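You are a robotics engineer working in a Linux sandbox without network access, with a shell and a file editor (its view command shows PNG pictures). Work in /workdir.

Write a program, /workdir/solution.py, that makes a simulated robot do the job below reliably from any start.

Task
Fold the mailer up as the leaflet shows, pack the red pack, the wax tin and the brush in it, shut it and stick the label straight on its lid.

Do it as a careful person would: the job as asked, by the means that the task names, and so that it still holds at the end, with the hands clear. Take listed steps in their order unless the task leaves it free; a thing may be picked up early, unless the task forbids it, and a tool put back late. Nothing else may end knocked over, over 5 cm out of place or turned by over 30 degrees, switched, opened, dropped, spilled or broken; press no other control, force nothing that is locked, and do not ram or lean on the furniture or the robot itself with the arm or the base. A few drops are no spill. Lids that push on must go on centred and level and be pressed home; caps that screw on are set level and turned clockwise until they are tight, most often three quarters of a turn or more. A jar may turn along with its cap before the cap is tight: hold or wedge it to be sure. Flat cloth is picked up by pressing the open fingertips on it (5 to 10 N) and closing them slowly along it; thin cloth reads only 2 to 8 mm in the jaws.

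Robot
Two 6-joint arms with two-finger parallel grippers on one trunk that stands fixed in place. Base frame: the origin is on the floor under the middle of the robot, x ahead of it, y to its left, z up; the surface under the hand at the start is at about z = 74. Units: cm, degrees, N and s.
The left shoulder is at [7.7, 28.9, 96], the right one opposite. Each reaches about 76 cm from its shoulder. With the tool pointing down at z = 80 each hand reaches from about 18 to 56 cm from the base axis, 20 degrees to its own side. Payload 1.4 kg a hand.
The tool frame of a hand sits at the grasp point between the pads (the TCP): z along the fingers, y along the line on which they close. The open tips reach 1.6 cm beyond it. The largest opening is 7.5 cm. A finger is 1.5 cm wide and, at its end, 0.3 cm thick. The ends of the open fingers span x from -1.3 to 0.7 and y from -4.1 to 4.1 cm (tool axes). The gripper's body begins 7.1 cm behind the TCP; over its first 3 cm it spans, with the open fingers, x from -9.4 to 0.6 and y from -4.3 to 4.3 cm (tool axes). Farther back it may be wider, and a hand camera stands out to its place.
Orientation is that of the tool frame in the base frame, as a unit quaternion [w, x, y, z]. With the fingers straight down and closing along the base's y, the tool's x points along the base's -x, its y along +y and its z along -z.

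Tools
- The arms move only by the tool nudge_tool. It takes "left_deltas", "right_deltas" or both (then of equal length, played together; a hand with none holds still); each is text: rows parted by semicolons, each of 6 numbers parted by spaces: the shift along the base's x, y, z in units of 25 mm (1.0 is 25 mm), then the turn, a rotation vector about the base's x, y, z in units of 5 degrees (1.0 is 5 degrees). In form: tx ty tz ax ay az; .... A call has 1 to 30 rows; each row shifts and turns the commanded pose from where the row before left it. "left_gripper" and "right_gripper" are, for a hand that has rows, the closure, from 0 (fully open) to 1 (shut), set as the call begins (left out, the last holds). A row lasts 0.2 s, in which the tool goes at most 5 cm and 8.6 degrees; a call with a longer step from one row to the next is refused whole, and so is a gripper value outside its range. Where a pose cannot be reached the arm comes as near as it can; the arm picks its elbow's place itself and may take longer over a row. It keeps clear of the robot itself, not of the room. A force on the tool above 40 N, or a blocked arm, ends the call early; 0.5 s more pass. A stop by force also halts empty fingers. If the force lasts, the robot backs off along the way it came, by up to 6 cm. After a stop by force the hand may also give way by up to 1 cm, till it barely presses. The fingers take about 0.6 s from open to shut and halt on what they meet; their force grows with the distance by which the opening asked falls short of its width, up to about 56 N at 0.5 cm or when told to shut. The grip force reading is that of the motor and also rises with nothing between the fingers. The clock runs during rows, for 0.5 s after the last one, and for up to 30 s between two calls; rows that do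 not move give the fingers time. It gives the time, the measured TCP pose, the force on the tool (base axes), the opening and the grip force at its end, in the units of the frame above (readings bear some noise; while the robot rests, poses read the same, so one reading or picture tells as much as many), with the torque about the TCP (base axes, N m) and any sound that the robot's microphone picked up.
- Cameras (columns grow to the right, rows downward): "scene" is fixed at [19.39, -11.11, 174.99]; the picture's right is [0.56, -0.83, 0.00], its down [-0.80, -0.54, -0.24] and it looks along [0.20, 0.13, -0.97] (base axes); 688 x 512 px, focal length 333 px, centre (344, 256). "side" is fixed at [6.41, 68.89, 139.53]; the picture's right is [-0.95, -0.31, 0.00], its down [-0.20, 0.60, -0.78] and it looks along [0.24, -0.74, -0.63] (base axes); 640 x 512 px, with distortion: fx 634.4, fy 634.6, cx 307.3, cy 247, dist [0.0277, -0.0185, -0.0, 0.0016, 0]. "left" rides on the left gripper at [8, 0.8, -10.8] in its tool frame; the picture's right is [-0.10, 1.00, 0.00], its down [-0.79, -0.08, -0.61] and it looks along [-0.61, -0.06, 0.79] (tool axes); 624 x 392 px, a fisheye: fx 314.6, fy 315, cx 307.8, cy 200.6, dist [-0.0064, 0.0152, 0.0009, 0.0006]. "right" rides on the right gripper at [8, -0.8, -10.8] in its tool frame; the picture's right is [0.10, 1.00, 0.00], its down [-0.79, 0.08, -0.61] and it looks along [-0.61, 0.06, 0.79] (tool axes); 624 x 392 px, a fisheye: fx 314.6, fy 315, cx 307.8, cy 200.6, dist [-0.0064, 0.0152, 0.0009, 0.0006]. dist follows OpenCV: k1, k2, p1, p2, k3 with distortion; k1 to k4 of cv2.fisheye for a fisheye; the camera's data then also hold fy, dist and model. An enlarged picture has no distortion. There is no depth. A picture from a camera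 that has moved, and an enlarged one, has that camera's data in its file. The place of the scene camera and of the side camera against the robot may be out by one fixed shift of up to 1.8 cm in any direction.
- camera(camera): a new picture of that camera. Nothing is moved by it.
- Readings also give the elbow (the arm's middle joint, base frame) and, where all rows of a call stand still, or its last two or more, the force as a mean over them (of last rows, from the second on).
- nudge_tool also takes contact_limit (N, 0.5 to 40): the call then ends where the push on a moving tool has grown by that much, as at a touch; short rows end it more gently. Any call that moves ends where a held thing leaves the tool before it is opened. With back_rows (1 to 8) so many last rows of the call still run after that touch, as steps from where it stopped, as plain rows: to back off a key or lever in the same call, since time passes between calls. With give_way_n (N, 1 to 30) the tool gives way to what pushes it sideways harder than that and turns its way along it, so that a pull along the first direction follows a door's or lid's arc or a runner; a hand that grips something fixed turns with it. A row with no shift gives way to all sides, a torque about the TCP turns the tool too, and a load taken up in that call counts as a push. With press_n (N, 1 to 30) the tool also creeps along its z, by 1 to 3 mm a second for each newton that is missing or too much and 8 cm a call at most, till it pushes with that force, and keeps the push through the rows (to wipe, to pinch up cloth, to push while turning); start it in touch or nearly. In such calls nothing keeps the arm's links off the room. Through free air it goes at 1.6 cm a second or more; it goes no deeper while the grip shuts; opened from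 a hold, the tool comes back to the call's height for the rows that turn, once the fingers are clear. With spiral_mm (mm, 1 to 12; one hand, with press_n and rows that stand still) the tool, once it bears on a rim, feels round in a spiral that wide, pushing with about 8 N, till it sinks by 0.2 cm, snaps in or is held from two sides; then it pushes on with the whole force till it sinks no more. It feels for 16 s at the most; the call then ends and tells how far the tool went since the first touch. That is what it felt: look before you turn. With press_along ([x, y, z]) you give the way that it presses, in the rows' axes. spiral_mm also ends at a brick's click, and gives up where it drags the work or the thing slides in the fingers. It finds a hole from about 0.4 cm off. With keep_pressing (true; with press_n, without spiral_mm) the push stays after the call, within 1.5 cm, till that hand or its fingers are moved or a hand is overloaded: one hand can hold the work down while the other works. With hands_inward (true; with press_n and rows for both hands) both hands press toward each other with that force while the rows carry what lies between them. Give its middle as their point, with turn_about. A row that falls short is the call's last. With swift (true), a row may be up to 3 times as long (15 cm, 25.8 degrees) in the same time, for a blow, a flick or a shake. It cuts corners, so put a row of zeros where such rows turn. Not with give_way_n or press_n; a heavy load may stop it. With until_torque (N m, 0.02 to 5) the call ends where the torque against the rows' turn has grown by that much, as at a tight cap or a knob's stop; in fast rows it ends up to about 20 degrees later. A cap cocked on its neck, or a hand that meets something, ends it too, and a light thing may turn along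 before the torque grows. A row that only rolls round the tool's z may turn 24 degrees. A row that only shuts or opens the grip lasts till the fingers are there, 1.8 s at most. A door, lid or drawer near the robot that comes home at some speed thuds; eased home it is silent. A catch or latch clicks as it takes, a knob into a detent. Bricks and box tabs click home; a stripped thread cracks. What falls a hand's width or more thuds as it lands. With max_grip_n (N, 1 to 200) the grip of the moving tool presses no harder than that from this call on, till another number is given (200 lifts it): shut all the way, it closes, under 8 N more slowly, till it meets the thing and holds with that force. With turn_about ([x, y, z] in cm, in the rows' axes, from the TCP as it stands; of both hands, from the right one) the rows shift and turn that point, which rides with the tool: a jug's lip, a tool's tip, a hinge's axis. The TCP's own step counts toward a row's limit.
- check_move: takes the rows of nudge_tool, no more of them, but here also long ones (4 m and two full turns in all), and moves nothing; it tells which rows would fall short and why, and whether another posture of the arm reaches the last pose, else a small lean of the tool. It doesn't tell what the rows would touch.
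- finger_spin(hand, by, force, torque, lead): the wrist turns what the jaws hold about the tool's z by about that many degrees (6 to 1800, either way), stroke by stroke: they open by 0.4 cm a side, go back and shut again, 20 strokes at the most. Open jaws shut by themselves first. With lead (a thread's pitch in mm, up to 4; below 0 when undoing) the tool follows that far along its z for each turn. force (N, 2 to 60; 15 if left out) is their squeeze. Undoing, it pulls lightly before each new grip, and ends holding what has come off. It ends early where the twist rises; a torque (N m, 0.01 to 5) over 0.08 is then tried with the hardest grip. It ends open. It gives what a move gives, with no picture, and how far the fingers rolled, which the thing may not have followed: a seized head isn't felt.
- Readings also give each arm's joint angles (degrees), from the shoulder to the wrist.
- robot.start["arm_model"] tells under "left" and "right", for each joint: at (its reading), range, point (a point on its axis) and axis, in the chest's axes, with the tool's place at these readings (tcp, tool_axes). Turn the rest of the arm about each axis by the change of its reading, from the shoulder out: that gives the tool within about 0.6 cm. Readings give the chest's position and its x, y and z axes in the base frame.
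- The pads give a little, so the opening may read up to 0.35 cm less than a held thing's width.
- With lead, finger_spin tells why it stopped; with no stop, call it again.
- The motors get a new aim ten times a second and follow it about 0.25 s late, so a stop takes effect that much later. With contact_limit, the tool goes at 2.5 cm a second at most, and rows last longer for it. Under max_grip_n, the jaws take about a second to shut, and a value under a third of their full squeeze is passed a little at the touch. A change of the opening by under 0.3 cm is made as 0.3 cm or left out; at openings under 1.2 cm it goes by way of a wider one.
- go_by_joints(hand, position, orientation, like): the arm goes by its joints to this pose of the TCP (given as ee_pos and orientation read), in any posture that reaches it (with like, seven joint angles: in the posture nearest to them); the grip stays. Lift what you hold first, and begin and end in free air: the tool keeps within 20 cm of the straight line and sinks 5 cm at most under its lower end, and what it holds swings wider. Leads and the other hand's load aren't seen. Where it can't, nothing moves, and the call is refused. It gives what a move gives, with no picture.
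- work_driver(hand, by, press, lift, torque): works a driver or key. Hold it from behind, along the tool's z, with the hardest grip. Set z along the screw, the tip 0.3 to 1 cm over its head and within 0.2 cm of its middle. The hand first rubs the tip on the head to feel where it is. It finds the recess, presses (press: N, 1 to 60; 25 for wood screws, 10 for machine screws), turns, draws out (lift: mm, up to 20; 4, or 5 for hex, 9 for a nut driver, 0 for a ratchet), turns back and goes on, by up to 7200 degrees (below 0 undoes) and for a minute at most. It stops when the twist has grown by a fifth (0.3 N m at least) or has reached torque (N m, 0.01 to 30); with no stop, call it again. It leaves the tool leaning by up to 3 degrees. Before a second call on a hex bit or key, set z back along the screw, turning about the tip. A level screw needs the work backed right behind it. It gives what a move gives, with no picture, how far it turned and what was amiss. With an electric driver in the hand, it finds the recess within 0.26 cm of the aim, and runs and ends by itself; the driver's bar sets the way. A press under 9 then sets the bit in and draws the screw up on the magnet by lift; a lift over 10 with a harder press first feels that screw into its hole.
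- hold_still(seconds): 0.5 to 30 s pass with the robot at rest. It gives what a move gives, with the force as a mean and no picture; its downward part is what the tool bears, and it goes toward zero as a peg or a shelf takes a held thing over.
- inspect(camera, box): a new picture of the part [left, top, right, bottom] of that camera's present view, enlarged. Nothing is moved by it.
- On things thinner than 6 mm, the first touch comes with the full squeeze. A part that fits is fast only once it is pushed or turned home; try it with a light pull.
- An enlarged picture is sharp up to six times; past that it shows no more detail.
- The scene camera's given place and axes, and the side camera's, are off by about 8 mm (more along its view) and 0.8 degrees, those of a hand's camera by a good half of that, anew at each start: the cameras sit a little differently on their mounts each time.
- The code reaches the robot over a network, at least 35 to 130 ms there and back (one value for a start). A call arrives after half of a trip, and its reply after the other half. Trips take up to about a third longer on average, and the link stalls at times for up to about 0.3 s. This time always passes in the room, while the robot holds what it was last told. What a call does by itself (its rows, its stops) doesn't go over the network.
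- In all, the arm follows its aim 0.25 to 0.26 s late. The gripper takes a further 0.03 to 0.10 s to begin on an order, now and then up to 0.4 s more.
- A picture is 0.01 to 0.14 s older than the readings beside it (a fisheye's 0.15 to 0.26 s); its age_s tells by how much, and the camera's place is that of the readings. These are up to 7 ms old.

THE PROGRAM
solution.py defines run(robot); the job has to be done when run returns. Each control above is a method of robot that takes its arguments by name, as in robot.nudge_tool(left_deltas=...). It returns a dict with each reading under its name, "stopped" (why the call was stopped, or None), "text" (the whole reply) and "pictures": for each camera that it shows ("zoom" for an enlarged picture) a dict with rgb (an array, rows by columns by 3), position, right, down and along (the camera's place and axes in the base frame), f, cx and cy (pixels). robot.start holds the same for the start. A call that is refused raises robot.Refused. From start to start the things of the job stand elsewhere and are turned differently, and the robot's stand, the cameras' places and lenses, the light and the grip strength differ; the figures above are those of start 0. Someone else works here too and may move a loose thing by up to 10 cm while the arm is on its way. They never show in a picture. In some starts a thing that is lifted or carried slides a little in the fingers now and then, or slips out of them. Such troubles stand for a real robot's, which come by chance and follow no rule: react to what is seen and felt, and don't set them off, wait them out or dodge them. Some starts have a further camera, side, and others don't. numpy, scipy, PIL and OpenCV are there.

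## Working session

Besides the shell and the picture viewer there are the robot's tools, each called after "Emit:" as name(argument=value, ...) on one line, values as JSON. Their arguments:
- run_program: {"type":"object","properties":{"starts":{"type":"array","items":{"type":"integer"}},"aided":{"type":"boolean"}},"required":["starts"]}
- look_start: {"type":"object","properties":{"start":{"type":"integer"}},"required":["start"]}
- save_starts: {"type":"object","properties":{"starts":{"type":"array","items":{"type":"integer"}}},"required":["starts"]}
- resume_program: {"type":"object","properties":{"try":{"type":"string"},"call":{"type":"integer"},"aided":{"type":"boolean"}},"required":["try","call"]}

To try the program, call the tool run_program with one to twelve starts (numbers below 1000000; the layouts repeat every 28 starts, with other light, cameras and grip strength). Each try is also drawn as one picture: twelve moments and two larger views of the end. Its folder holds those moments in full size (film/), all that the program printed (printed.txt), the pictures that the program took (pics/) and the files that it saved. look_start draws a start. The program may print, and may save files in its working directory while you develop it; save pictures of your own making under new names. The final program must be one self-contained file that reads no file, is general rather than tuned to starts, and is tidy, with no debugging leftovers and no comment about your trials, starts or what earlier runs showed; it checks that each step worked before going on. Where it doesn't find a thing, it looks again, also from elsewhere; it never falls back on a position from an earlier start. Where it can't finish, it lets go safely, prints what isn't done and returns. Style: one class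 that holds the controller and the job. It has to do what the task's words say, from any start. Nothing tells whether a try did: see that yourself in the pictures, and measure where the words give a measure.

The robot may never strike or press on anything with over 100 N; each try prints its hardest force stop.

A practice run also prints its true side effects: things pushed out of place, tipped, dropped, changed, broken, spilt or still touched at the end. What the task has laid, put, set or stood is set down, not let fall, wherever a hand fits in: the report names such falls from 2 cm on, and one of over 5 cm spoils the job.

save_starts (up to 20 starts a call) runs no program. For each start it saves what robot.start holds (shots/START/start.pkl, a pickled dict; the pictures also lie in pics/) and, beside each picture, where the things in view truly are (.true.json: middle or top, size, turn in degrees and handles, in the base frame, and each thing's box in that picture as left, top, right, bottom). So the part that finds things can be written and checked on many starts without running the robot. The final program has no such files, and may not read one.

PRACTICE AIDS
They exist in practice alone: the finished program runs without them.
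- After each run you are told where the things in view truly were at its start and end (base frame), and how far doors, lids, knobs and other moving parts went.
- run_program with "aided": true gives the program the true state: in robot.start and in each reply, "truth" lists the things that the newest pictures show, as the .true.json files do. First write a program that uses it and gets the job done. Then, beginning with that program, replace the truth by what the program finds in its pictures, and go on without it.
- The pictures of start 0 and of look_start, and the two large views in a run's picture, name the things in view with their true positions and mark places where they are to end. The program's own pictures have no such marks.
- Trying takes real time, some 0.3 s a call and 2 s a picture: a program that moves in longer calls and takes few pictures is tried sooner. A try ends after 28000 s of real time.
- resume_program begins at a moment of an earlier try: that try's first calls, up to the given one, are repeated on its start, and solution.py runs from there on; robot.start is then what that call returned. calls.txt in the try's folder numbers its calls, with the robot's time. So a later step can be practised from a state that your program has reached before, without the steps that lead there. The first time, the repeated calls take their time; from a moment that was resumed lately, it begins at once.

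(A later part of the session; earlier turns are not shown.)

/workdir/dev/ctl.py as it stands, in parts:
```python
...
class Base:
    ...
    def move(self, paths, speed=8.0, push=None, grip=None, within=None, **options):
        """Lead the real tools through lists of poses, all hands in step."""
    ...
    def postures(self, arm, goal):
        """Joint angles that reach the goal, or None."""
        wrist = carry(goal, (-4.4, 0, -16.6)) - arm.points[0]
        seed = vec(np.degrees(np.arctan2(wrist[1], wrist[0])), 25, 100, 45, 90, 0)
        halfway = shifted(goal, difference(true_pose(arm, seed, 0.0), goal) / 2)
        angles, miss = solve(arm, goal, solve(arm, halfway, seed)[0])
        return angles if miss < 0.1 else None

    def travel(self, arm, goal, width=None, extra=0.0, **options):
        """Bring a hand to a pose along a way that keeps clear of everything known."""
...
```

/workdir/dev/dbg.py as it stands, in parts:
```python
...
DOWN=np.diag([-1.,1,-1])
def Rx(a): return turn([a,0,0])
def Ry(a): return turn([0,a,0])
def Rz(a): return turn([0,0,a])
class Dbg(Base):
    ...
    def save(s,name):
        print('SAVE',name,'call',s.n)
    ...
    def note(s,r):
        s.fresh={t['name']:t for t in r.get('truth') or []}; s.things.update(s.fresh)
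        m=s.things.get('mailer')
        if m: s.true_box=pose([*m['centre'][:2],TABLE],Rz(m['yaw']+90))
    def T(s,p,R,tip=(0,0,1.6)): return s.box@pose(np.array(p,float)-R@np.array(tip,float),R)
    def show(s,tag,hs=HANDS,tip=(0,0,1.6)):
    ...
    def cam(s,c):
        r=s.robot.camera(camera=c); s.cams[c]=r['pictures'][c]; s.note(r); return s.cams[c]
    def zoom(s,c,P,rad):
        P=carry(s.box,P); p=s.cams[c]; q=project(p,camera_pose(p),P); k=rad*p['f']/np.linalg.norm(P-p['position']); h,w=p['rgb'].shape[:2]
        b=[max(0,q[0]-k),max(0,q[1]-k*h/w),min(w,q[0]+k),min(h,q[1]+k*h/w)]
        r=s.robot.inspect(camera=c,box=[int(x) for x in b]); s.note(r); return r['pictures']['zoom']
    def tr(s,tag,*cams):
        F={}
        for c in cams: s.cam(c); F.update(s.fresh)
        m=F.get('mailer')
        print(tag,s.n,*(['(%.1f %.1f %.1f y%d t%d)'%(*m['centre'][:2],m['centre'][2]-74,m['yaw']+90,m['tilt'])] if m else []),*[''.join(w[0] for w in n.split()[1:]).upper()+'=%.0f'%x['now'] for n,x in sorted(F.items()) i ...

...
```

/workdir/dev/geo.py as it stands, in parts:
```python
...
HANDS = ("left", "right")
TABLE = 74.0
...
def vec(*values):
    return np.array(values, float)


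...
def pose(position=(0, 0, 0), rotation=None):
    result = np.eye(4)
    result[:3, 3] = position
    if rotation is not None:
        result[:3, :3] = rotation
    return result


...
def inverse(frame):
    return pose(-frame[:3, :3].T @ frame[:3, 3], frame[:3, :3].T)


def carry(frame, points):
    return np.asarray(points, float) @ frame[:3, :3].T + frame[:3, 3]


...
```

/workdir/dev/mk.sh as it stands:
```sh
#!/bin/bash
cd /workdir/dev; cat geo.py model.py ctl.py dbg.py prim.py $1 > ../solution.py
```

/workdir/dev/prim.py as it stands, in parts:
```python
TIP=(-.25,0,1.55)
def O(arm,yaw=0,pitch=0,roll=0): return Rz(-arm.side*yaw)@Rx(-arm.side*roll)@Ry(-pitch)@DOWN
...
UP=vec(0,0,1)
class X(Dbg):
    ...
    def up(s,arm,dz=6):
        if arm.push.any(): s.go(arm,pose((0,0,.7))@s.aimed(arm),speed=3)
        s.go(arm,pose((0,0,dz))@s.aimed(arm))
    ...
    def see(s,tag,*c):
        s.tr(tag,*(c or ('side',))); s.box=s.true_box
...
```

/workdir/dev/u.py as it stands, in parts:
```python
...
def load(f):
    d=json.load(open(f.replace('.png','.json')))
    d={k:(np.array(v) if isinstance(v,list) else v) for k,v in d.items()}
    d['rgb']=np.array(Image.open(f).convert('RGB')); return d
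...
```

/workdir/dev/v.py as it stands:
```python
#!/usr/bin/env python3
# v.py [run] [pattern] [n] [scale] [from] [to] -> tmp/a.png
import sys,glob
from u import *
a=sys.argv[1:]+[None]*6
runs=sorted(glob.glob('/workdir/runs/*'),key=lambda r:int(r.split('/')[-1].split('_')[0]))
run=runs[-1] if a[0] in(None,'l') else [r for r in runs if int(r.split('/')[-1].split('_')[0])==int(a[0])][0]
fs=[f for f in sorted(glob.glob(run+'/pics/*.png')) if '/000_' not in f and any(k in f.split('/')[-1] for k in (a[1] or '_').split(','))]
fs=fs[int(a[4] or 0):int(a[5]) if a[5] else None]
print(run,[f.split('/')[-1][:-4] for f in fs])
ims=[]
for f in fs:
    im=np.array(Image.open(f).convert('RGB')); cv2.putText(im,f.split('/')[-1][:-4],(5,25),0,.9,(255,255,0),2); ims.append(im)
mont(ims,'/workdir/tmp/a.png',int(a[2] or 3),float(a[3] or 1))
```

```bash
cd /workdir/dev; cat > e1.py <<'E'
def H(h,dip,psi,k): return Rz(h)@Ry(dip)@Rz(psi)@Rx(90*k)@Ry(-90)@DOWN
def go(robot):
    b=s=X(robot,('083',751)); L,R=b.left,b.right; b.see('','side','scene')
    Q=lambda z:b.P((0,0,z),O(R,10,20),(.4,0,1.55))
    b.travel(R,Q(9),7.5); b.go(R,Q(6.6),push=-UP*7,speed=3); b.tr('pressed','side')
    b.box=pose((40,-2,74),Rz(-40)); b.go(R,Q(6.6),push=-UP*7,speed=4); b.up(R,4); b.see('turned','side','scene'); b.save('turned')
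    for dip in (20,30,40,50,60):
        if all(b.postures(L,b.P((-1.5,0,z),H(0,dip,-10,-1))) is not None for z in(7,16)) and dip>=40: break
    print(dip)
    P=lambda u,z,dip=dip:b.P((u,0,6.6+z),H(0,dip,-10,-1))
    def look(tag):
        b.cam('left'); b.cam('right'); b.zoom('right',(0,0,8),8); t=b.things['label']; print(tag,b.n,L.width,b.reply['left_force'],carry(inverse(b.true_box),t['centre']),t['yaw']+90,t['tilt'],t['foot_top_z'])
    b.travel(R,b.P((4,-18,6),O(R,100,45)),7.5)
    b.travel(L,P(-.5,9),extra=2,within=.2); look('above')
    b.go(L,P(-.5,5),speed=4); look('5')
    b.go(L,P(-.8,3.5),speed=3); look('3.5')
    b.go(L,P(-1.2,2),speed=3); look('2')
    b.go(L,P(-1.5,.6),speed=3); look('.6'); b.save('down')
E
./mk.sh e1.py
```

```text
(no output)
```

Emit:
resume_program(try="083_start11", call=751, aided=true)

```text
start 11: the program ran to its end; ended at 1093 s after 12 calls; force stops 0; side effects: so label is still touched; so tin was dropped, not set down; wax tin was let fall 8 cm into its place; picture: runs/085_start11/film.png
truly, at the start (base frame, cm): mailer middle [40.7, 4.3, 74.1], turned -89.0 degrees; red pack middle [36.5, -25.7, 74.8], turned -16.0 degrees; mailer inside top [41.1, 4.3, 74.3], turned -89.0 degrees; wax tin middle [55.3, -17.1, 74.8], turned 142.0 degrees; brush middle [45.2, -26.0, 74.9], turned 73.0 degrees; label middle [39.4, 39.2, 81.5], turned -87.0 degrees; mailer right inner wall middle [40.9, -15.6, 74.1], turned to 0.0 degrees (shut 90.0, open 0.0); mailer left front ear middle [31.9, 16.2, 74.1], turned to -0.0 degrees (shut 90.0, open 0.0); mailer front wall middle [31.9, 4.2, 74.1], turned to 0.0 degrees (shut 90.0, open 0.0); mailer right wall top middle [40.8, -12.2, 74.1], turned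 to 0.0 degrees (shut 90.0, open 0.0); mailer right outer wall middle [40.8, -8.7, 74.1], turned to -0.0 degrees (shut 90.0, open 0.0); mailer right front ear middle [32.1, -7.8, 74.1], turned to -0.0 degrees (shut 90.0, open 0.0); mailer left outer wall middle [40.5, 17.3, 74.1], turned to -0.0 degrees (shut 90.0, open 0.0); mailer left wall top middle [40.5, 20.8, 74.1], turned to 0.0 degrees (shut 90.0, open 0.0); mailer left inner wall middle [40.5, 24.2, 74.1], turned to 0.0 degrees (shut 90.0, open 0.0); mailer right back ear middle [49.5, -7.6, 74.1], turned to 0.0 degrees (shut 90.0, open 0.0)
truly, at the end (base frame, cm): mailer middle [42.0, -2.0, 74.1], turned -97.0 degrees; label middle [41.9, 39.6, 88.6], turned -87.0 degrees; mailer right wall top middle [40.8, -11.5, 80.5], turned to 81.7 degrees (shut 90.0, open 0.0); mailer right outer wall middle [40.7, -11.8, 77.3], turned to 89.6 degrees (shut 90.0, open 0.0); mailer right inner wall middle [40.8, -11.1, 77.5], turned to 97.6 degrees (shut 90.0, open 0.0); label feeder middle [43.4, 39.3, 77.7], turned -87.0 degrees; mailer back wall middle [47.6, -2.7, 77.3], turned to 90.9 degrees (shut 90.0, open 0.0); mailer lid middle [42.1, -2.0, 80.2], turned to 91.5 degrees (shut 90.0, open 0.0); mailer front wall middle [36.4, -1.3, 77.3], turned to 89.4 degrees (shut 90.0, open 0.0); mailer left lid wing middle [43.2, 6.3, 77.9], turned to 96.9 degrees (shut 90.0, open 0.0); mailer left inner wall middle [43.2, 7.1, 77.5], turned to 98.3 degrees (shut 90.0, open 0.0); mailer left wall top middle [43.2, 7.4, 80.5], turned to 81.0 degrees (shut 90.0, open 0.0); mailer left outer wall middle [43.3, 7.8, 77.3], turned to 89.6 degrees (shut 90.0, open 0.0); mailer leaflet middle [82.7, -7.5, 87.3], turned -111.0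 degrees
truly, parts that move: mailer right inner wall turns from 90 (shut) to 0 (open) degrees: 0 at the start, 0 to 97.6 on the way, 97.6 at the end; mailer left front ear turns from 90 (shut) to 0 (open) degrees: -0 at the start, -0 to -0 on the way, -0 at the end; mailer front wall turns from 90 (shut) to 0 (open) degrees: 0 at the start, 0 to 89.4 on the way, 89.4 at the end; mailer right wall top turns from 90 (shut) to 0 (open) degrees: 0 at the start, 0 to 81.7 on the way, 81.7 at the end; mailer right outer wall turns from 90 (shut) to 0 (open) degrees: -0 at the start, -0 to 89.6 on the way, 89.6 at the end; mailer right front ear turns from 90 (shut) to 0 (open) degrees: -0 at the start, -0 to -0 on the way, -0 at the end; mailer left outer wall turns from 90 (shut) to 0 (open) degrees: -0 at the start, -0 to 89.6 on the way, 89.6 at the end; mailer left wall top turns from 90 (shut) to 0 (open) degrees: 0 at the start, 0 to 81 on the way, 81 at the end
 753 BW=91 FW=89 LIW=98 LLW=97 LOW=90 LWT=81 L=90 RIW=98 ROW=90 RWT=82
pressed 756
turned 761
SAVE turned call 761
60
RETRY the left arm cannot reach [39. -3. 91.]
RETRY the left arm cannot reach [39. -3. 91.]
RETRY the left arm cannot reach [39. -3. 91.]
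TROUBLE Trouble('the left arm cannot reach [39. -3. 91.]') [('go', 747), ('travel', 548), ('travel', 424)] b.travel(L,P(-.5,9),extra=2,within=.2); look('above')
```

```bash
cd /workdir/dev; cat lay.py; cat > g3.py <<'E'
exec(open('geo.py').read()); exec(open('model.py').read()); exec(open('ctl.py').read()); exec(open('dbg.py').read())
import json
def H(h,dip,psi,k): return Rz(h)@Ry(dip)@Rz(psi)@Rx(90*k)@Ry(-90)@DOWN
def truth(s):
    T={}
    for f in glob.glob(f'../shots/{s}/pics/*.true.json'):
        d=json.load(open(f)); d=d if isinstance(d,list) else d['things']
        T.update({t['name']:t for t in d})
    return T
for s in range(28):
    st=pickle.load(open(f'../shots/{s}/start.pkl','rb')); T=truth(s)
    b=Base(SimpleNamespace(start=st)); L=b.left
    if 'label' in T: F=pose(T['label']['centre'],Rz(T['label']['yaw']+90)); h=T['label']['yaw']+90
    elif 'label feeder' in T: h=T['label feeder']['yaw']+90; F=pose(T['label feeder']['centre'],Rz(h))@pose((-4,0,3.8))
    else: print(s,'?'); continue
    o=[]
    for psi in (-45,-30,-15,0,15):
        ok=[]
        for dip in range(30,101,10):
            R=H(0,dip,psi,1); q=[b.postures(L,F@pose(vec(x,0,z)-R@vec(0,0,1.55),R)) for x,z in ((-3.2,-.8),(0,8))]
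            if all(x is not None and x[2]<142 for x in q): ok.append(dip)
        o.append('%d:%s'%(psi,'%d-%d'%(min(ok),max(ok)) if ok else '-'))
    print(s,F[:2,3].round(),h,'d',round(h-np.degrees(np.arctan2(F[1,3]-28.9,F[0,3]-7.7))),*o)
E
python3 g3.py
```

```text
import json,glob,numpy as np
def truth(s):
    T={}
    for f in glob.glob('/workdir/shots/%d/pics/*.true.json'%s):
        d=json.load(open(f)); d=d if isinstance(d,list) else d.get('things',d)
        for t in d: T[t['name']]=t
    return T
0 [38. 33.] 2.0 d -5 -45:- -30:70-100 -15:80-100 0:80-100 15:80-100
1 [44. 19.] 0.0 d 16 -45:70-100 -30:70-100 -15:70-100 0:60-90 15:40-90
2 [40. 37.] 29.0 d 15 -45:80-100 -30:80-100 -15:80-100 0:70-100 15:50-100
3 [43. 38.] 25.0 d 11 -45:70-100 -30:70-100 -15:70-100 0:60-100 15:50-90
4 [45. 40.] -34.0 d -50 -45:- -30:- -15:- 0:- 15:-
5 [34. 45.] 3.0 d -29 -45:- -30:- -15:- 0:80-100 15:90-100
6 [54. 32.] 17.0 d 13 -45:40-90 -30:40-90 -15:40-90 0:30-80 15:30-80
7 [43. 37.] 23.0 d 11 -45:70-100 -30:70-100 -15:70-100 0:60-100 15:50-90
8 [33. 31.] -1.0 d -5 -45:- -30:90-100 -15:90-100 0:90-100 15:90-100
9 [25. 37.] 20.0 d -5 -45:- -30:100-100 -15:- 0:- 15:100-100
10 [34. 40.] -17.0 d -41 -45:- -30:- -15:- 0:- 15:100-100
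11 [39. 39.] 3.0 d -15 -45:- -30:- -15:70-100 0:80-100 15:80-100
12 [54. 34.] 17.0 d 10 -45:40-90 -30:40-90 -15:40-90 0:30-80 15:30-80
13 [56. 32.] 36.0 d 32 -45:40-100 -30:30-90 -15:30-90 0:30-80 15:30-60
14 [32. 49.] 33.0 d -7 -45:- -30:70-100 -15:80-100 0:80-100 15:80-100
15 [42. 32.] -5.0 d -9 -45:- -30:70-90 -15:70-100 0:70-100 15:70-100
16 [44. 34.] 21.0 d 14 -45:70-100 -30:70-100 -15:70-100 0:60-100 15:50-90
17 [46. 46.] -2.0 d -26 -45:- -30:- -15:- 0:60-90 15:60-100
18 [40. 28.] 35.0 d 37 -45:100-100 -30:90-100 -15:70-100 0:40-100 15:30-90
19 [26. 44.] 5.0 d -35 -45:- -30:- -15:- 0:100-100 15:-
20 [48. 44.] 9.0 d -11 -45:- -30:40-80 -15:50-90 0:60-90 15:50-90
21 [49. 38.] -7.0 d -19 -45:- -30:- -15:50-90 0:60-90 15:60-100
22 [38. 40.] -2.0 d -22 -45:- -30:- -15:90-100 0:80-100 15:80-100
23 [29. 36.] 11.0 d -7 -45:- -30:90-100 -15:100-100 0:100-100 15:100-100
24 [48. 38.] 32.0 d 19 -45:60-100 -30:60-100 -15:50-90 0:40-90 15:30-80
25 [41. 33.] -23.0 d -30 -45:- -30:- -15:- 0:90-100 15:80-100
26 [54. 36.] -19.0 d -27 -45:- -30:- -15:- 0:40-90 15:50-90
27 [41. 27.] 18.0 d 22 -45:80-100 -30:80-100 -15:70-100 0:60-100 15:40-90
```

```bash
cd /workdir/dev; cat > e1.py <<'E'
def H(h,dip,psi,k): return Rz(h)@Ry(dip)@Rz(psi)@Rx(90*k)@Ry(-90)@DOWN
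def go(robot):
    b=s=X(robot,('081',732)); L,R=b.left,b.right; b.see('','side','scene')
    t=b.things.pop('label'); F=pose(t['centre'],Rz(t['yaw']+90)); Rr=H(0,85,0,1)
    P=lambda x,z:F@pose(vec(x,0,z)-Rr@TIP,Rr)
    b.travel(L,P(-3.6,3),4,within=.2); b.go(L,P(-3.2,-.7),speed=4); b.cam('left')
    b.go(L,P(-3.1,0),speed=3,grip=0,max_grip_n=30,rest=6); b.cam('left')
    b.go(L,[P(-2.6,2),P(-1,5),P(1,10)],speed=3); b.cam('left'); b.save('lifted')
    P=lambda u,z,dip=40:b.P((u,0,6.6+z),H(0,dip,0,1))
    def look(tag):
        b.cam('left'); b.cam('right'); b.zoom('right',(0,0,8),9); t=b.things['label']; print(tag,b.n,L.width,b.reply['left_force'],carry(inverse(b.true_box),t['centre']),t['yaw']+90,t['tilt'],t['foot_top_z'])
    b.travel(R,b.P((4,-18,6),O(R,100,45)),7.5)
    b.travel(L,P(-.8,9),extra=2,within=.2); look('above'); b.save('above')
    b.go(L,P(-.8,5.5),speed=4); look('5')
    b.go(L,P(-1.2,3.5),speed=3); look('3.5')
    b.go(L,P(-1.8,2),speed=3); look('2')
    b.go(L,P(-2.2,.6),speed=3); look('.6'); b.save('down')
E
./mk.sh e1.py
```

```text
(no output)
```

Emit:
resume_program(try="081_start11", call=732, aided=true)

```text
start 11: the program ran to its end; ended at 1090 s after 35 calls; force stops 0; side effects: so tin was dropped, not set down; wax tin was let fall 8 cm into its place; picture: runs/086_start11/film.png
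truly, at the start (base frame, cm): mailer middle [40.7, 4.3, 74.1], turned -89.0 degrees; red pack middle [36.5, -25.7, 74.8], turned -16.0 degrees; mailer inside top [41.1, 4.3, 74.3], turned -89.0 degrees; wax tin middle [55.3, -17.1, 74.8], turned 142.0 degrees; brush middle [45.2, -26.0, 74.9], turned 73.0 degrees; label middle [39.4, 39.2, 81.5], turned -87.0 degrees; mailer right inner wall middle [40.9, -15.6, 74.1], turned to 0.0 degrees (shut 90.0, open 0.0); mailer left front ear middle [31.9, 16.2, 74.1], turned to -0.0 degrees (shut 90.0, open 0.0); mailer front wall middle [31.9, 4.2, 74.1], turned to 0.0 degrees (shut 90.0, open 0.0); mailer right wall top middle [40.8, -12.2, 74.1], turned to 0.0 degrees (shut 90.0, open 0.0); mailer right outer wall middle [40.8, -8.7, 74.1], turned to -0.0 degrees (shut 90.0, open 0.0); mailer right front ear middle [32.1, -7.8, 74.1], turned to -0.0 degrees (shut 90.0, open 0.0); mailer left outer wall middle [40.5, 17.3, 74.1], turned to -0.0 degrees (shut 90.0, open 0.0); mailer left wall top middle [40.5, 20.8, 74.1], turned to 0.0 degrees (shut 90.0, open 0.0); mailer left inner wall middle [40.5, 24.2, 74.1], turned to 0.0 degrees (shut 90.0, open 0.0); mailer right back ear middle [49.5, -7.6, 74.1], turned to 0.0 degrees (shut 90.0, open 0.0)
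truly, at the end (base frame, cm): mailer middle [40.0, -2.8, 74.1], turned -87.0 degrees; label middle [39.4, 39.2, 81.5], turned -87.0 degrees; mailer lid middle [40.0, -2.8, 80.3], turned to 90.4 degrees (shut 90.0, open 0.0); mailer tuck flap middle [34.6, -3.0, 77.3], turned to 89.2 degrees (shut 90.0, open 0.0); mailer front wall middle [34.3, -3.0, 77.3], turned to 89.2 degrees (shut 90.0, open 0.0); mailer left lid wing middle [39.6, 5.6, 78.0], turned to 97.0 degrees (shut 90.0, open 0.0); mailer left wall top middle [39.5, 6.7, 80.5], turned to 81.0 degrees (shut 90.0, open 0.0); mailer back wall middle [45.5, -2.5, 77.3], turned to 91.1 degrees (shut 90.0, open 0.0); mailer right wall top middle [40.4, -12.3, 80.5], turned to 81.7 degrees (shut 90.0, open 0.0); mailer left front ear middle [36.3, 6.6, 77.2], turned to 89.5 degrees (shut 90.0, open 0.0); mailer left inner wall middle [39.5, 6.3, 77.5], turned to 98.3 degrees (shut 90.0, open 0.0); mailer right outer wall middle [40.4, -12.6, 77.3], turned to 89.6 degrees (shut 90.0, open 0.0); mailer right inner wall middle [40.4, -11.9, 77.5], turned to 97.6 degrees (shut 90.0, open 0.0); mailer left outer wall middle [39.5, 7.0, 77.3], turned to 89.6 degrees (shut 90.0, open 0.0); mailer leaflet middle [82.7, -7.5, 87.3], turned -111.0 degrees; label feeder middle [43.4, 39.3, 77.7], turned -87.0 degrees
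truly, parts that move: mailer right inner wall turns from 90 (shut) to 0 (open) degrees: 0 at the start, 0 to 97.6 on the way, 97.6 at the end; mailer left front ear turns from 90 (shut) to 0 (open) degrees: -0 at the start, -0 to 89.5 on the way, 89.5 at the end; mailer front wall turns from 90 (shut) to 0 (open) degrees: 0 at the start, 0 to 89.2 on the way, 89.2 at the end; mailer right wall top turns from 90 (shut) to 0 (open) degrees: 0 at the start, 0 to 81.7 on the way, 81.7 at the end; mailer right outer wall turns from 90 (shut) to 0 (open) degrees: -0 at the start, -0 to 89.6 on the way, 89.6 at the end; mailer right front ear turns from 90 (shut) to 0 (open) degrees: -0 at the start, -0 to -0 on the way, -0 at the end; mailer left outer wall turns from 90 (shut) to 0 (open) degrees: -0 at the start, -0 to 89.6 on the way, 89.6 at the end; mailer left wall top turns from 90 (shut) to 0 (open) degrees: 0 at the start, 0 to 81 on the way, 81 at the end
 734 BW=91 FW=89 LFE=90 LIW=98 LLW=97 LOW=90 LWT=81 L=90 RIW=98 ROW=90 RWT=82 TF=89
SAVE lifted call 743
above 751 0.0 [2.0, -5.3, -0.6] [ 1.6  41.97  7.5 ] 3.0 0 [81.4, 81.6]
SAVE above call 751
5 755 0.0 [0.3, -0.4, 2.2] [ 1.6  41.97  7.5 ] 3.0 0 [81.4, 81.6]
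3.5 759 0.0 [0.9, 0.0, 3.1] [ 1.6  41.97  7.5 ] 3.0 0 [81.4, 81.6]
2 763 0.0 [0.2, -0.1, 2.5] [ 1.6  41.97  7.5 ] 3.0 0 [81.4, 81.6]
.6 767 0.0 [0.5, 0.9, 2.8] [ 1.6  41.97  7.5 ] 3.0 0 [81.4, 81.6]
SAVE down call 767
```

```bash
cd /workdir/dev; python3 v.py l left,zoom 4 0.55
```

```text
/workdir/runs/086_start11 ['834_left', '836_left', '838_left', '844_left', '846_zoom', '848_left', '850_zoom', '852_left', '854_zoom', '856_left', '858_zoom', '860_left', '862_zoom']
```

View /workdir/tmp/a.png

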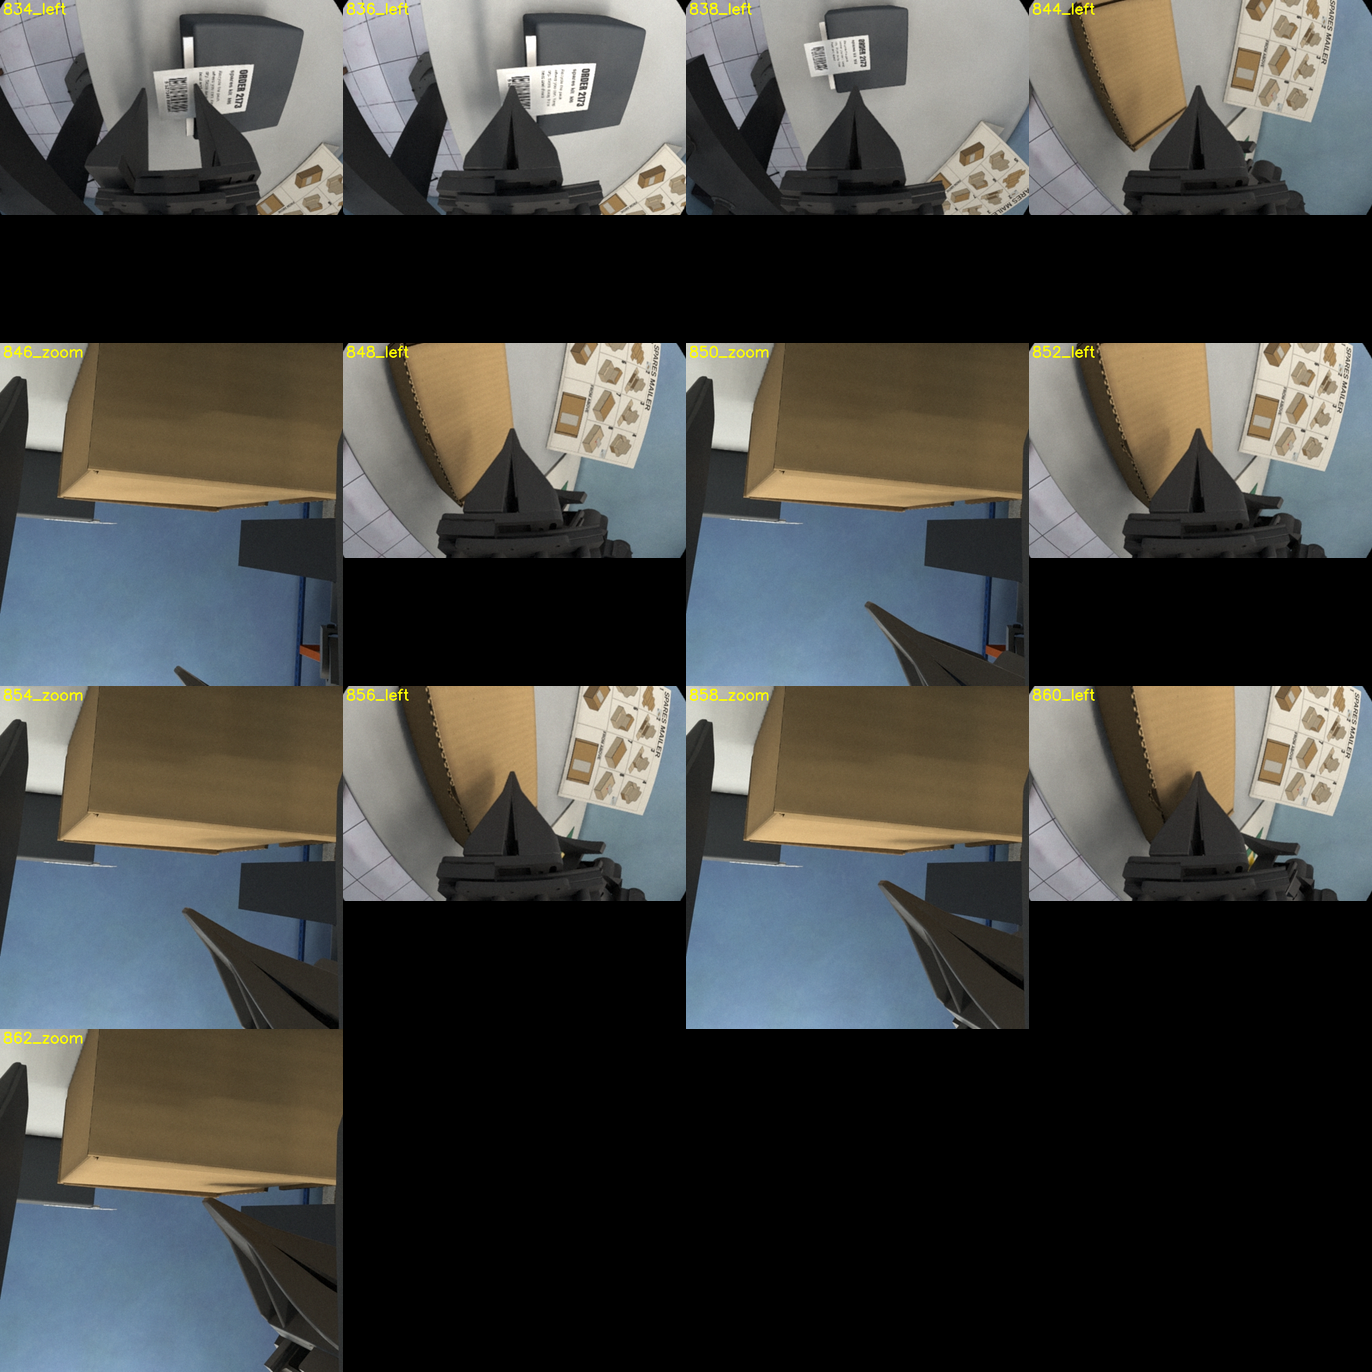

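```bash
cd /workdir/dev; cat > e1.py <<'E'
def H(h,dip,psi,k): return Rz(h)@Ry(dip)@Rz(psi)@Rx(90*k)@Ry(-90)@DOWN
def go(robot):
    b=s=X(robot,('081',732)); L,R=b.left,b.right; b.see('','side','scene')
    Q=lambda a,z:b.P((0,a.side*8.5,z),O(a,30-a.side*15,20,18),(.3,0,1.55))
    for a in(L,R): b.travel(a,Q(a,9),0)
    F={h:-UP*6 for h in HANDS}
    b.move({a.name:Q(a,6.6) for a in(L,R)},speed=3,push=F); path={h:[] for h in HANDS}
    for y in np.linspace(3,-30,6):
        b.box=pose((40,-2.8,74),Rz(y))
        for a in(L,R): path[a.name].append(Q(a,6.6))
    b.move(path,speed=4,push=F); b.move({a.name:Q(a,7.2) for a in(L,R)},speed=3); b.move({a.name:Q(a,11) for a in(L,R)}); b.see('turned','side','scene'); b.save('turned')
    b.travel(R,b.P((3,-17,8),O(R,100,25)),7.5)
    t=b.things.pop('label'); F=pose(t['centre'],Rz(t['yaw']+90)); Rr=H(0,65,-15,-1)
    P=lambda x,z:F@pose(vec(x,0,z)-Rr@TIP,Rr)
    b.travel(L,P(-3.8,3),4,within=.2); b.go(L,P(-3.5,-.8),speed=4)
    b.go(L,P(-3.1,0),speed=3,grip=0,max_grip_n=30,rest=6); b.cam('left')
    b.go(L,[P(-2.6,2),P(-1,5),P(1,10)],speed=3); b.cam('left'); b.save('lifted')
    for dip in (40,50,60):
        if all(b.postures(L,b.P((-1.5,0,z),H(0,dip,-15,-1))) is not None for z in(7,16)): break
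    print(dip)
    P=lambda u,z:b.P((u,0,6.6+z),H(0,dip,-15,-1))
    def look(tag):
        b.cam('left'); b.cam('right'); b.zoom('right',(0,0,9),9); t=b.things['label']; print(tag,b.n,L.width,b.reply['left_force'],carry(inverse(b.true_box),t['centre']),t['yaw']+90,t['tilt'],t['foot_top_z'])
    b.travel(L,P(-.8,9),extra=2,within=.2); look('above'); b.save('above')
    b.go(L,P(-.8,5.5),speed=4); look('5')
    b.go(L,P(-1.2,3.5),speed=3); look('3.5')
    b.go(L,P(-1.8,2),speed=3); look('2')
    b.go(L,P(-2.2,.6),speed=3); look('.6'); b.save('down')
E
./mk.sh e1.py; cat u.py
```

```text
import numpy as np, json, cv2, glob
from PIL import Image
def load(f):
    d=json.load(open(f.replace('.png','.json')))
    d={k:(np.array(v) if isinstance(v,list) else v) for k,v in d.items()}
    d['rgb']=np.array(Image.open(f).convert('RGB')); return d
def proj(p,P):
    P=np.asarray(P,float); R=np.array([p['right'],p['down'],p['along']]); c=(P-p['position'])@R.T
    x=c[...,0]/c[...,2]; y=c[...,1]/c[...,2]; m=p.get('model')
    if m=='fisheye':
        r=np.hypot(c[...,0],c[...,1])+1e-12; t=np.arctan2(r,c[...,2]); k=p['dist']
        td=t*(1+k[0]*t**2+k[1]*t**4+k[2]*t**6+k[3]*t**8); x=c[...,0]/r*td; y=c[...,1]/r*td
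    elif m=='radial':
        k=p['dist']; r2=x*x+y*y; g=1+k[0]*r2+k[1]*r2**2+k[4]*r2**3
        x,y=x*g+2*k[2]*x*y+k[3]*(r2+2*x*x), y*g+k[2]*(r2+2*y*y)+2*k[3]*x*y
    return np.stack([p['f']*x+p['cx'],p.get('fy',p['f'])*y+p['cy']],-1)
def mont(fs,out,n=3,size=None):
    ims=[Image.open(f) if isinstance(f,str) else Image.fromarray(f) for f in fs]
    if size: ims=[i.resize((int(i.width*size),int(i.height*size)),Image.LANCZOS) for i in ims]
    W=max(i.width for i in ims);H=max(i.height for i in ims)
    M=Image.new('RGB',(W*min(n,len(ims)),H*((len(ims)+n-1)//n)))
    for k,i in enumerate(ims): M.paste(i,(k%n*W,k//n*H))
    M.save(out)
```

Emit:
resume_program(try="081_start11", call=732, aided=true)

```text
start 11: the program ran to its end; ended at 1088 s after 18 calls; force stops 0; side effects: so label is still touched; so tin was dropped, not set down; wax tin was let fall 8 cm into its place; picture: runs/087_start11/film.png
truly, at the start (base frame, cm): mailer middle [40.7, 4.3, 74.1], turned -89.0 degrees; red pack middle [36.5, -25.7, 74.8], turned -16.0 degrees; mailer inside top [41.1, 4.3, 74.3], turned -89.0 degrees; wax tin middle [55.3, -17.1, 74.8], turned 142.0 degrees; brush middle [45.2, -26.0, 74.9], turned 73.0 degrees; label middle [39.4, 39.2, 81.5], turned -87.0 degrees; mailer right inner wall middle [40.9, -15.6, 74.1], turned to 0.0 degrees (shut 90.0, open 0.0); mailer left front ear middle [31.9, 16.2, 74.1], turned to -0.0 degrees (shut 90.0, open 0.0); mailer front wall middle [31.9, 4.2, 74.1], turned to 0.0 degrees (shut 90.0, open 0.0); mailer right wall top middle [40.8, -12.2, 74.1], turned to 0.0 degrees (shut 90.0, open 0.0); mailer right outer wall middle [40.8, -8.7, 74.1], turned to -0.0 degrees (shut 90.0, open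 0.0); mailer right front ear middle [32.1, -7.8, 74.1], turned to -0.0 degrees (shut 90.0, open 0.0); mailer left outer wall middle [40.5, 17.3, 74.1], turned to -0.0 degrees (shut 90.0, open 0.0); mailer left wall top middle [40.5, 20.8, 74.1], turned to 0.0 degrees (shut 90.0, open 0.0); mailer left inner wall middle [40.5, 24.2, 74.1], turned to 0.0 degrees (shut 90.0, open 0.0); mailer right back ear middle [49.5, -7.6, 74.1], turned to 0.0 degrees (shut 90.0, open 0.0)
truly, at the end (base frame, cm): label middle [41.6, 39.3, 89.0], turned -87.0 degrees; mailer right wall top middle [37.1, -12.3, 80.5], turned to 81.7 degrees (shut 90.0, open 0.0); mailer right outer wall middle [37.0, -12.6, 77.3], turned to 89.6 degrees (shut 90.0, open 0.0); mailer right inner wall middle [37.3, -11.9, 77.4], turned to 97.6 degrees (shut 90.0, open 0.0); label feeder middle [43.4, 39.3, 77.7], turned -87.0 degrees; mailer back wall middle [45.5, -5.1, 77.3], turned to 91.2 degrees (shut 90.0, open 0.0); mailer lid middle [40.2, -3.3, 80.2], turned to 90.9 degrees (shut 90.0, open 0.0); mailer front wall middle [34.8, -1.5, 77.3], turned to 89.2 degrees (shut 90.0, open 0.0); mailer left lid wing middle [43.0, 4.7, 77.9], turned to 97.0 degrees (shut 90.0, open 0.0); mailer left wall top middle [43.2, 5.7, 80.5], turned to 81.2 degrees (shut 90.0, open 0.0); mailer left inner wall middle [43.1, 5.4, 77.5], turned to 98.1 degrees (shut 90.0, open 0.0); mailer left outer wall middle [43.3, 6.0, 77.3], turned to 89.6 degrees (shut 90.0, open 0.0); mailer leaflet middle [82.7, -7.5, 87.3], turned -111.0 degrees
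truly, parts that move: mailer right inner wall turns from 90 (shut) to 0 (open) degrees: 0 at the start, 0 to 97.6 on the way, 97.6 at the end; mailer left front ear turns from 90 (shut) to 0 (open) degrees: -0 at the start, -0 to 90.1 on the way, 89.9 at the end; mailer front wall turns from 90 (shut) to 0 (open) degrees: 0 at the start, 0 to 89.2 on the way, 89.2 at the end; mailer right wall top turns from 90 (shut) to 0 (open) degrees: 0 at the start, 0 to 81.7 on the way, 81.7 at the end; mailer right outer wall turns from 90 (shut) to 0 (open) degrees: -0 at the start, -0 to 89.6 on the way, 89.6 at the end; mailer right front ear turns from 90 (shut) to 0 (open) degrees: -0 at the start, -0 to -0 on the way, -0 at the end; mailer left outer wall turns from 90 (shut) to 0 (open) degrees: -0 at the start, -0 to 90.4 on the way, 89.6 at the end; mailer left wall top turns from 90 (shut) to 0 (open) degrees: 0 at the start, 0 to 81.2 on the way, 81.2 at the end
 734 BW=91 FW=89 LFE=90 LIW=98 LLW=97 LOW=90 LWT=81 L=90 RIW=98 ROW=90 RWT=82 TF=89
turned 742
SAVE turned call 742
SAVE lifted call 750
60
RETRY the left arm cannot reach [38. -3. 91.]
RETRY the left arm cannot reach [38. -3. 91.]
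RETRY the left arm cannot reach [38. -3. 91.]
TROUBLE Trouble('the left arm cannot reach [38. -3. 91.]') [('go', 757), ('travel', 548), ('travel', 424)] b.travel(L,P(-.8,9),extra=2,within=.2); look('above'); b.save('above')
```

```bash
cd /workdir/dev; python3 - <<'E'
s=open('e1.py').read()
a=s.index("    Q=lambda a,z"); c=s.index("    for dip in (40")
s=s[:a]+'''    Q=lambda u,z:b.P((u,-8,z),O(R,30,10),(.3,0,1.55))
    b.travel(R,Q(7.5,10),0); b.go(R,[Q(7.5,4),Q(-2.5,4)],speed=5); b.go(R,[Q(0,4),Q(0,10)]); b.see('turned','side','scene'); b.save('turned')
    b.travel(R,b.P((3,-17,8),O(R,100,20)),7.5)
'''+s[c:].replace('(40,50,60)','(40,50,60,70,80)')
s=s.replace("('081',732)","('087',750)").replace("b.travel(R,b.P((3,-17,8),O(R,100,20)),7.5)","b.travel(R,pose((36,-22,84),O(R,70,25)),7.5)")
open('e1.py','w').write(s)
E
./mk.sh e1.py; sed -i 's/    if size: ims=.*/    if size: ims=[i.resize((int(624*size),int(624*size*i.height\/i.width)),Image.LANCZOS) for i in ims]/' u.py
```

```text
(no output)
```

Emit:
resume_program(try="087_start11", call=750, aided=true)

```text
start 11: the program ran to its end; ended at 1103 s after 8 calls; force stops 0; side effects: so label is still touched; so tin was dropped, not set down; wax tin was let fall 8 cm into its place; picture: runs/088_start11/film.png
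truly, at the start (base frame, cm): mailer middle [40.7, 4.3, 74.1], turned -89.0 degrees; red pack middle [36.5, -25.7, 74.8], turned -16.0 degrees; mailer inside top [41.1, 4.3, 74.3], turned -89.0 degrees; wax tin middle [55.3, -17.1, 74.8], turned 142.0 degrees; brush middle [45.2, -26.0, 74.9], turned 73.0 degrees; label middle [39.4, 39.2, 81.5], turned -87.0 degrees; mailer right inner wall middle [40.9, -15.6, 74.1], turned to 0.0 degrees (shut 90.0, open 0.0); mailer left front ear middle [31.9, 16.2, 74.1], turned to -0.0 degrees (shut 90.0, open 0.0); mailer front wall middle [31.9, 4.2, 74.1], turned to 0.0 degrees (shut 90.0, open 0.0); mailer right wall top middle [40.8, -12.2, 74.1], turned to 0.0 degrees (shut 90.0, open 0.0); mailer right outer wall middle [40.8, -8.7, 74.1], turned to -0.0 degrees (shut 90.0, open 0.0); mailer right front ear middle [32.1, -7.8, 74.1], turned to -0.0 degrees (shut 90.0, open 0.0); mailer left outer wall middle [40.5, 17.3, 74.1], turned to -0.0 degrees (shut 90.0, open 0.0); mailer left wall top middle [40.5, 20.8, 74.1], turned to 0.0 degrees (shut 90.0, open 0.0); mailer left inner wall middle [40.5, 24.2, 74.1], turned to 0.0 degrees (shut 90.0, open 0.0); mailer right back ear middle [49.5, -7.6, 74.1], turned to 0.0 degrees (shut 90.0, open 0.0)
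truly, at the end (base frame, cm): label middle [41.6, 39.2, 88.9], turned -87.0 degrees; mailer right wall top middle [31.1, -10.1, 80.5], turned to 81.7 degrees (shut 90.0, open 0.0); mailer right outer wall middle [30.9, -10.3, 77.3], turned to 89.6 degrees (shut 90.0, open 0.0); mailer right inner wall middle [31.3, -9.7, 77.4], turned to 97.6 degrees (shut 90.0, open 0.0); label feeder middle [43.4, 39.3, 77.7], turned -87.0 degrees; mailer back wall middle [41.0, -5.2, 77.3], turned to 91.2 degrees (shut 90.0, open 0.0); mailer lid middle [36.4, -2.2, 80.3], turned to 90.8 degrees (shut 90.0, open 0.0); mailer tuck flap middle [31.9, 0.9, 77.3], turned to 88.8 degrees (shut 90.0, open 0.0); mailer front wall middle [31.7, 1.0, 77.3], turned to 89.2 degrees (shut 90.0, open 0.0); mailer left lid wing middle [41.1, 4.8, 77.9], turned to 96.9 degrees (shut 90.0, open 0.0); mailer left wall top middle [41.7, 5.8, 80.5], turned to 81.2 degrees (shut 90.0, open 0.0); mailer left inner wall middle [41.5, 5.5, 77.5], turned to 98.1 degrees (shut 90.0, open 0.0); mailer left outer wall middle [41.9, 6.1, 77.3], turned to 89.6 degrees (shut 90.0, open 0.0)
truly, parts that move: mailer right inner wall turns from 90 (shut) to 0 (open) degrees: 0 at the start, 0 to 97.6 on the way, 97.6 at the end; mailer left front ear turns from 90 (shut) to 0 (open) degrees: -0 at the start, -0 to 90.1 on the way, 89.9 at the end; mailer front wall turns from 90 (shut) to 0 (open) degrees: 0 at the start, 0 to 89.2 on the way, 89.2 at the end; mailer right wall top turns from 90 (shut) to 0 (open) degrees: 0 at the start, 0 to 81.7 on the way, 81.7 at the end; mailer right outer wall turns from 90 (shut) to 0 (open) degrees: -0 at the start, -0 to 89.6 on the way, 89.6 at the end; mailer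 right front ear turns from 90 (shut) to 0 (open) degrees: -0 at the start, -0 to -0 on the way, -0 at the end; mailer left outer wall turns from 90 (shut) to 0 (open) degrees: -0 at the start, -0 to 90.4 on the way, 89.6 at the end; mailer left wall top turns from 90 (shut) to 0 (open) degrees: 0 at the start, 0 to 81.2 on the way, 81.2 at the end
 752 BW=91 FW=89 LIW=98 LLW=97 LOW=90 LWT=81 L=91 RIW=98 ROW=90 RWT=82
turned 757 TF=89
SAVE turned call 757
80
RETRY the left arm cannot reach [39. -3. 91.]
RETRY the left arm cannot reach [39. -3. 91.]
RETRY the left arm cannot reach [39. -3. 91.]
TROUBLE Trouble('the left arm cannot reach [39. -3. 91.]') [('go', 746), ('travel', 548), ('travel', 424)] b.travel(L,P(-.8,9),extra=2,within=.2); look('above'); b.save('above')
```

```bash
cd /workdir/dev; python3 - <<'E'
s=open('dbg.py').read()
s=s.replace("        if m: s.true_box=pose([*m['centre'][:2],TABLE],Rz(m['yaw']+90))\n","""        if 'mailer' in s.fresh: s.true_box=pose([*m['centre'][:2],TABLE],Rz(m['yaw']+90))
        elif all('mailer %s wall top'%h in s.fresh for h in HANDS):
            a,c=[np.array(s.fresh['mailer %s wall top'%h]['centre']) for h in HANDS]; d=a-c
            if min(a[2],c[2])>80: s.true_box=pose([*(a+c)[:2]/2,TABLE],Rz(np.degrees(np.arctan2(-d[0],d[1]))))
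""")
open('dbg.py','w').write(s)
s=open('e1.py').read()
a=s.index("    Q=lambda u,z"); c=s.index("    for dip in (40")
s=s[:a]+s[c:]
s=s.replace("('087',750)","('088',758)")
open('e1.py','w').write(s)
E
./mk.sh e1.py
```

```text
(no output)
```

Emit:
resume_program(try="088_start11", call=758, aided=true)

```text
start 11: the program ran to its end; ended at 1119 s after 24 calls; force stops 0; side effects: so label is still touched; so tin was dropped, not set down; wax tin was let fall 8 cm into its place; picture: runs/089_start11/film.png
truly, at the start (base frame, cm): mailer middle [40.7, 4.3, 74.1], turned -89.0 degrees; red pack middle [36.5, -25.7, 74.8], turned -16.0 degrees; mailer inside top [41.1, 4.3, 74.3], turned -89.0 degrees; wax tin middle [55.3, -17.1, 74.8], turned 142.0 degrees; brush middle [45.2, -26.0, 74.9], turned 73.0 degrees; label middle [39.4, 39.2, 81.5], turned -87.0 degrees; mailer right inner wall middle [40.9, -15.6, 74.1], turned to 0.0 degrees (shut 90.0, open 0.0); mailer left front ear middle [31.9, 16.2, 74.1], turned to -0.0 degrees (shut 90.0, open 0.0); mailer front wall middle [31.9, 4.2, 74.1], turned to 0.0 degrees (shut 90.0, open 0.0); mailer right wall top middle [40.8, -12.2, 74.1], turned to 0.0 degrees (shut 90.0, open 0.0); mailer right outer wall middle [40.8, -8.7, 74.1], turned to -0.0 degrees (shut 90.0, open 0.0); mailer right front ear middle [32.1, -7.8, 74.1], turned to -0.0 degrees (shut 90.0, open 0.0); mailer left outer wall middle [40.5, 17.3, 74.1], turned to -0.0 degrees (shut 90.0, open 0.0); mailer left wall top middle [40.5, 20.8, 74.1], turned to 0.0 degrees (shut 90.0, open 0.0); mailer left inner wall middle [40.5, 24.2, 74.1], turned to 0.0 degrees (shut 90.0, open 0.0); mailer right back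 ear middle [49.5, -7.6, 74.1], turned to 0.0 degrees (shut 90.0, open 0.0)
truly, at the end (base frame, cm): mailer middle [36.4, -2.2, 74.1], turned -123.0 degrees; label middle [36.8, -2.8, 81.3], turned -121.0 degrees; mailer lid middle [36.5, -2.2, 80.2], turned to 91.3 degrees (shut 90.0, open 0.0); mailer tuck flap middle [31.9, 0.8, 77.2], turned to 88.3 degrees (shut 90.0, open 0.0); mailer front wall middle [31.7, 0.9, 77.3], turned to 89.3 degrees (shut 90.0, open 0.0); mailer right lid wing middle [32.0, -9.1, 78.0], turned to 103.2 degrees (shut 90.0, open 0.0); mailer left lid wing middle [41.2, 4.8, 77.9], turned to 96.9 degrees (shut 90.0, open 0.0); mailer left wall top middle [41.7, 5.7, 80.5], turned to 81.2 degrees (shut 90.0, open 0.0); mailer back wall middle [41.1, -5.3, 77.3], turned to 91.1 degrees (shut 90.0, open 0.0); mailer right wall top middle [31.2, -10.2, 80.5], turned to 81.7 degrees (shut 90.0, open 0.0); mailer left front ear middle [39.0, 7.5, 77.2], turned to 89.9 degrees (shut 90.0, open 0.0); mailer right front ear middle [28.5, -8.4, 77.2], turned to 89.5 degrees (shut 90.0, open 0.0); mailer left inner wall middle [41.5, 5.4, 77.5], turned to 98.1 degrees (shut 90.0, open 0.0); mailer right inner wall middle [31.4, -9.8, 77.4], turned to 97.6 degrees (shut 90.0, open 0.0); mailer left outer wall middle [41.9, 6.0, 77.3], turned to 89.6 degrees (shut 90.0, open 0.0); mailer right outer wall middle [31.0, -10.4, 77.3], turned to 89.6 degrees (shut 90.0, open 0.0)
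truly, parts that move: mailer right inner wall turns from 90 (shut) to 0 (open) degrees: 0 at the start, 0 to 97.6 on the way, 97.6 at the end; mailer left front ear turns from 90 (shut) to 0 (open) degrees: -0 at the start, -0 to 89.9 on the way, 89.9 at the end; mailer front wall turns from 90 (shut) to 0 (open) degrees: 0 at the start, 0 to 89.3 on the way, 89.3 at the end; mailer right wall top turns from 90 (shut) to 0 (open) degrees: 0 at the start, 0 to 81.7 on the way, 81.7 at the end; mailer right outer wall turns from 90 (shut) to 0 (open) degrees: -0 at the start, -0 to 89.6 on the way, 89.6 at the end; mailer right front ear turns from 90 (shut) to 0 (open) degrees: -0 at the start, -0 to 89.5 on the way, 89.5 at the end; mailer left outer wall turns from 90 (shut) to 0 (open) degrees: -0 at the start, -0 to 89.6 on the way, 89.6 at the end; mailer left wall top turns from 90 (shut) to 0 (open) degrees: 0 at the start, 0 to 81.2 on the way, 81.2 at the end
 760 BW=91 FW=89 LIW=98 LLW=97 LOW=90 LWT=81 L=91 RIW=98 ROW=90 RWT=82 TF=89
40
above 766 0.04 [4.3, -2.4, -0.4] [ 1.08 -0.35 13.7 ] -31.0 45 [84.7, 90.8]
SAVE above call 766
5 770 0.04 [0.2, 1.1, 2.7] [ 0.86 -0.38  9.6 ] -31.0 45 [80.5, 86.7]
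TIGHT 770
3.5 774 0.04 [1.1, 0.8, 4.0] [ 1.08 -0.35  8.6 ] -31.0 27 [80.6, 84.7]
TIGHT 774
2 778 0.04 [0.3, 0.3, 3.6] [ 0.5  -0.39  7.8 ] -32.0 11 [80.5, 83.2]
TIGHT 778
.6 782 0.04 [0.9, 0.5, 4.4] [ 0.66 -0.29  7.3 ] -31.0 3 [80.3, 82.3]
SAVE down call 782
```

```bash
cd /workdir/dev; python3 v.py l left,zoom 4 0.55
```

```text
/workdir/runs/089_start11 ['862_left', '864_zoom', '866_left', '868_zoom', '870_left', '872_zoom', '874_left', '876_zoom', '878_left', '880_zoom']
```

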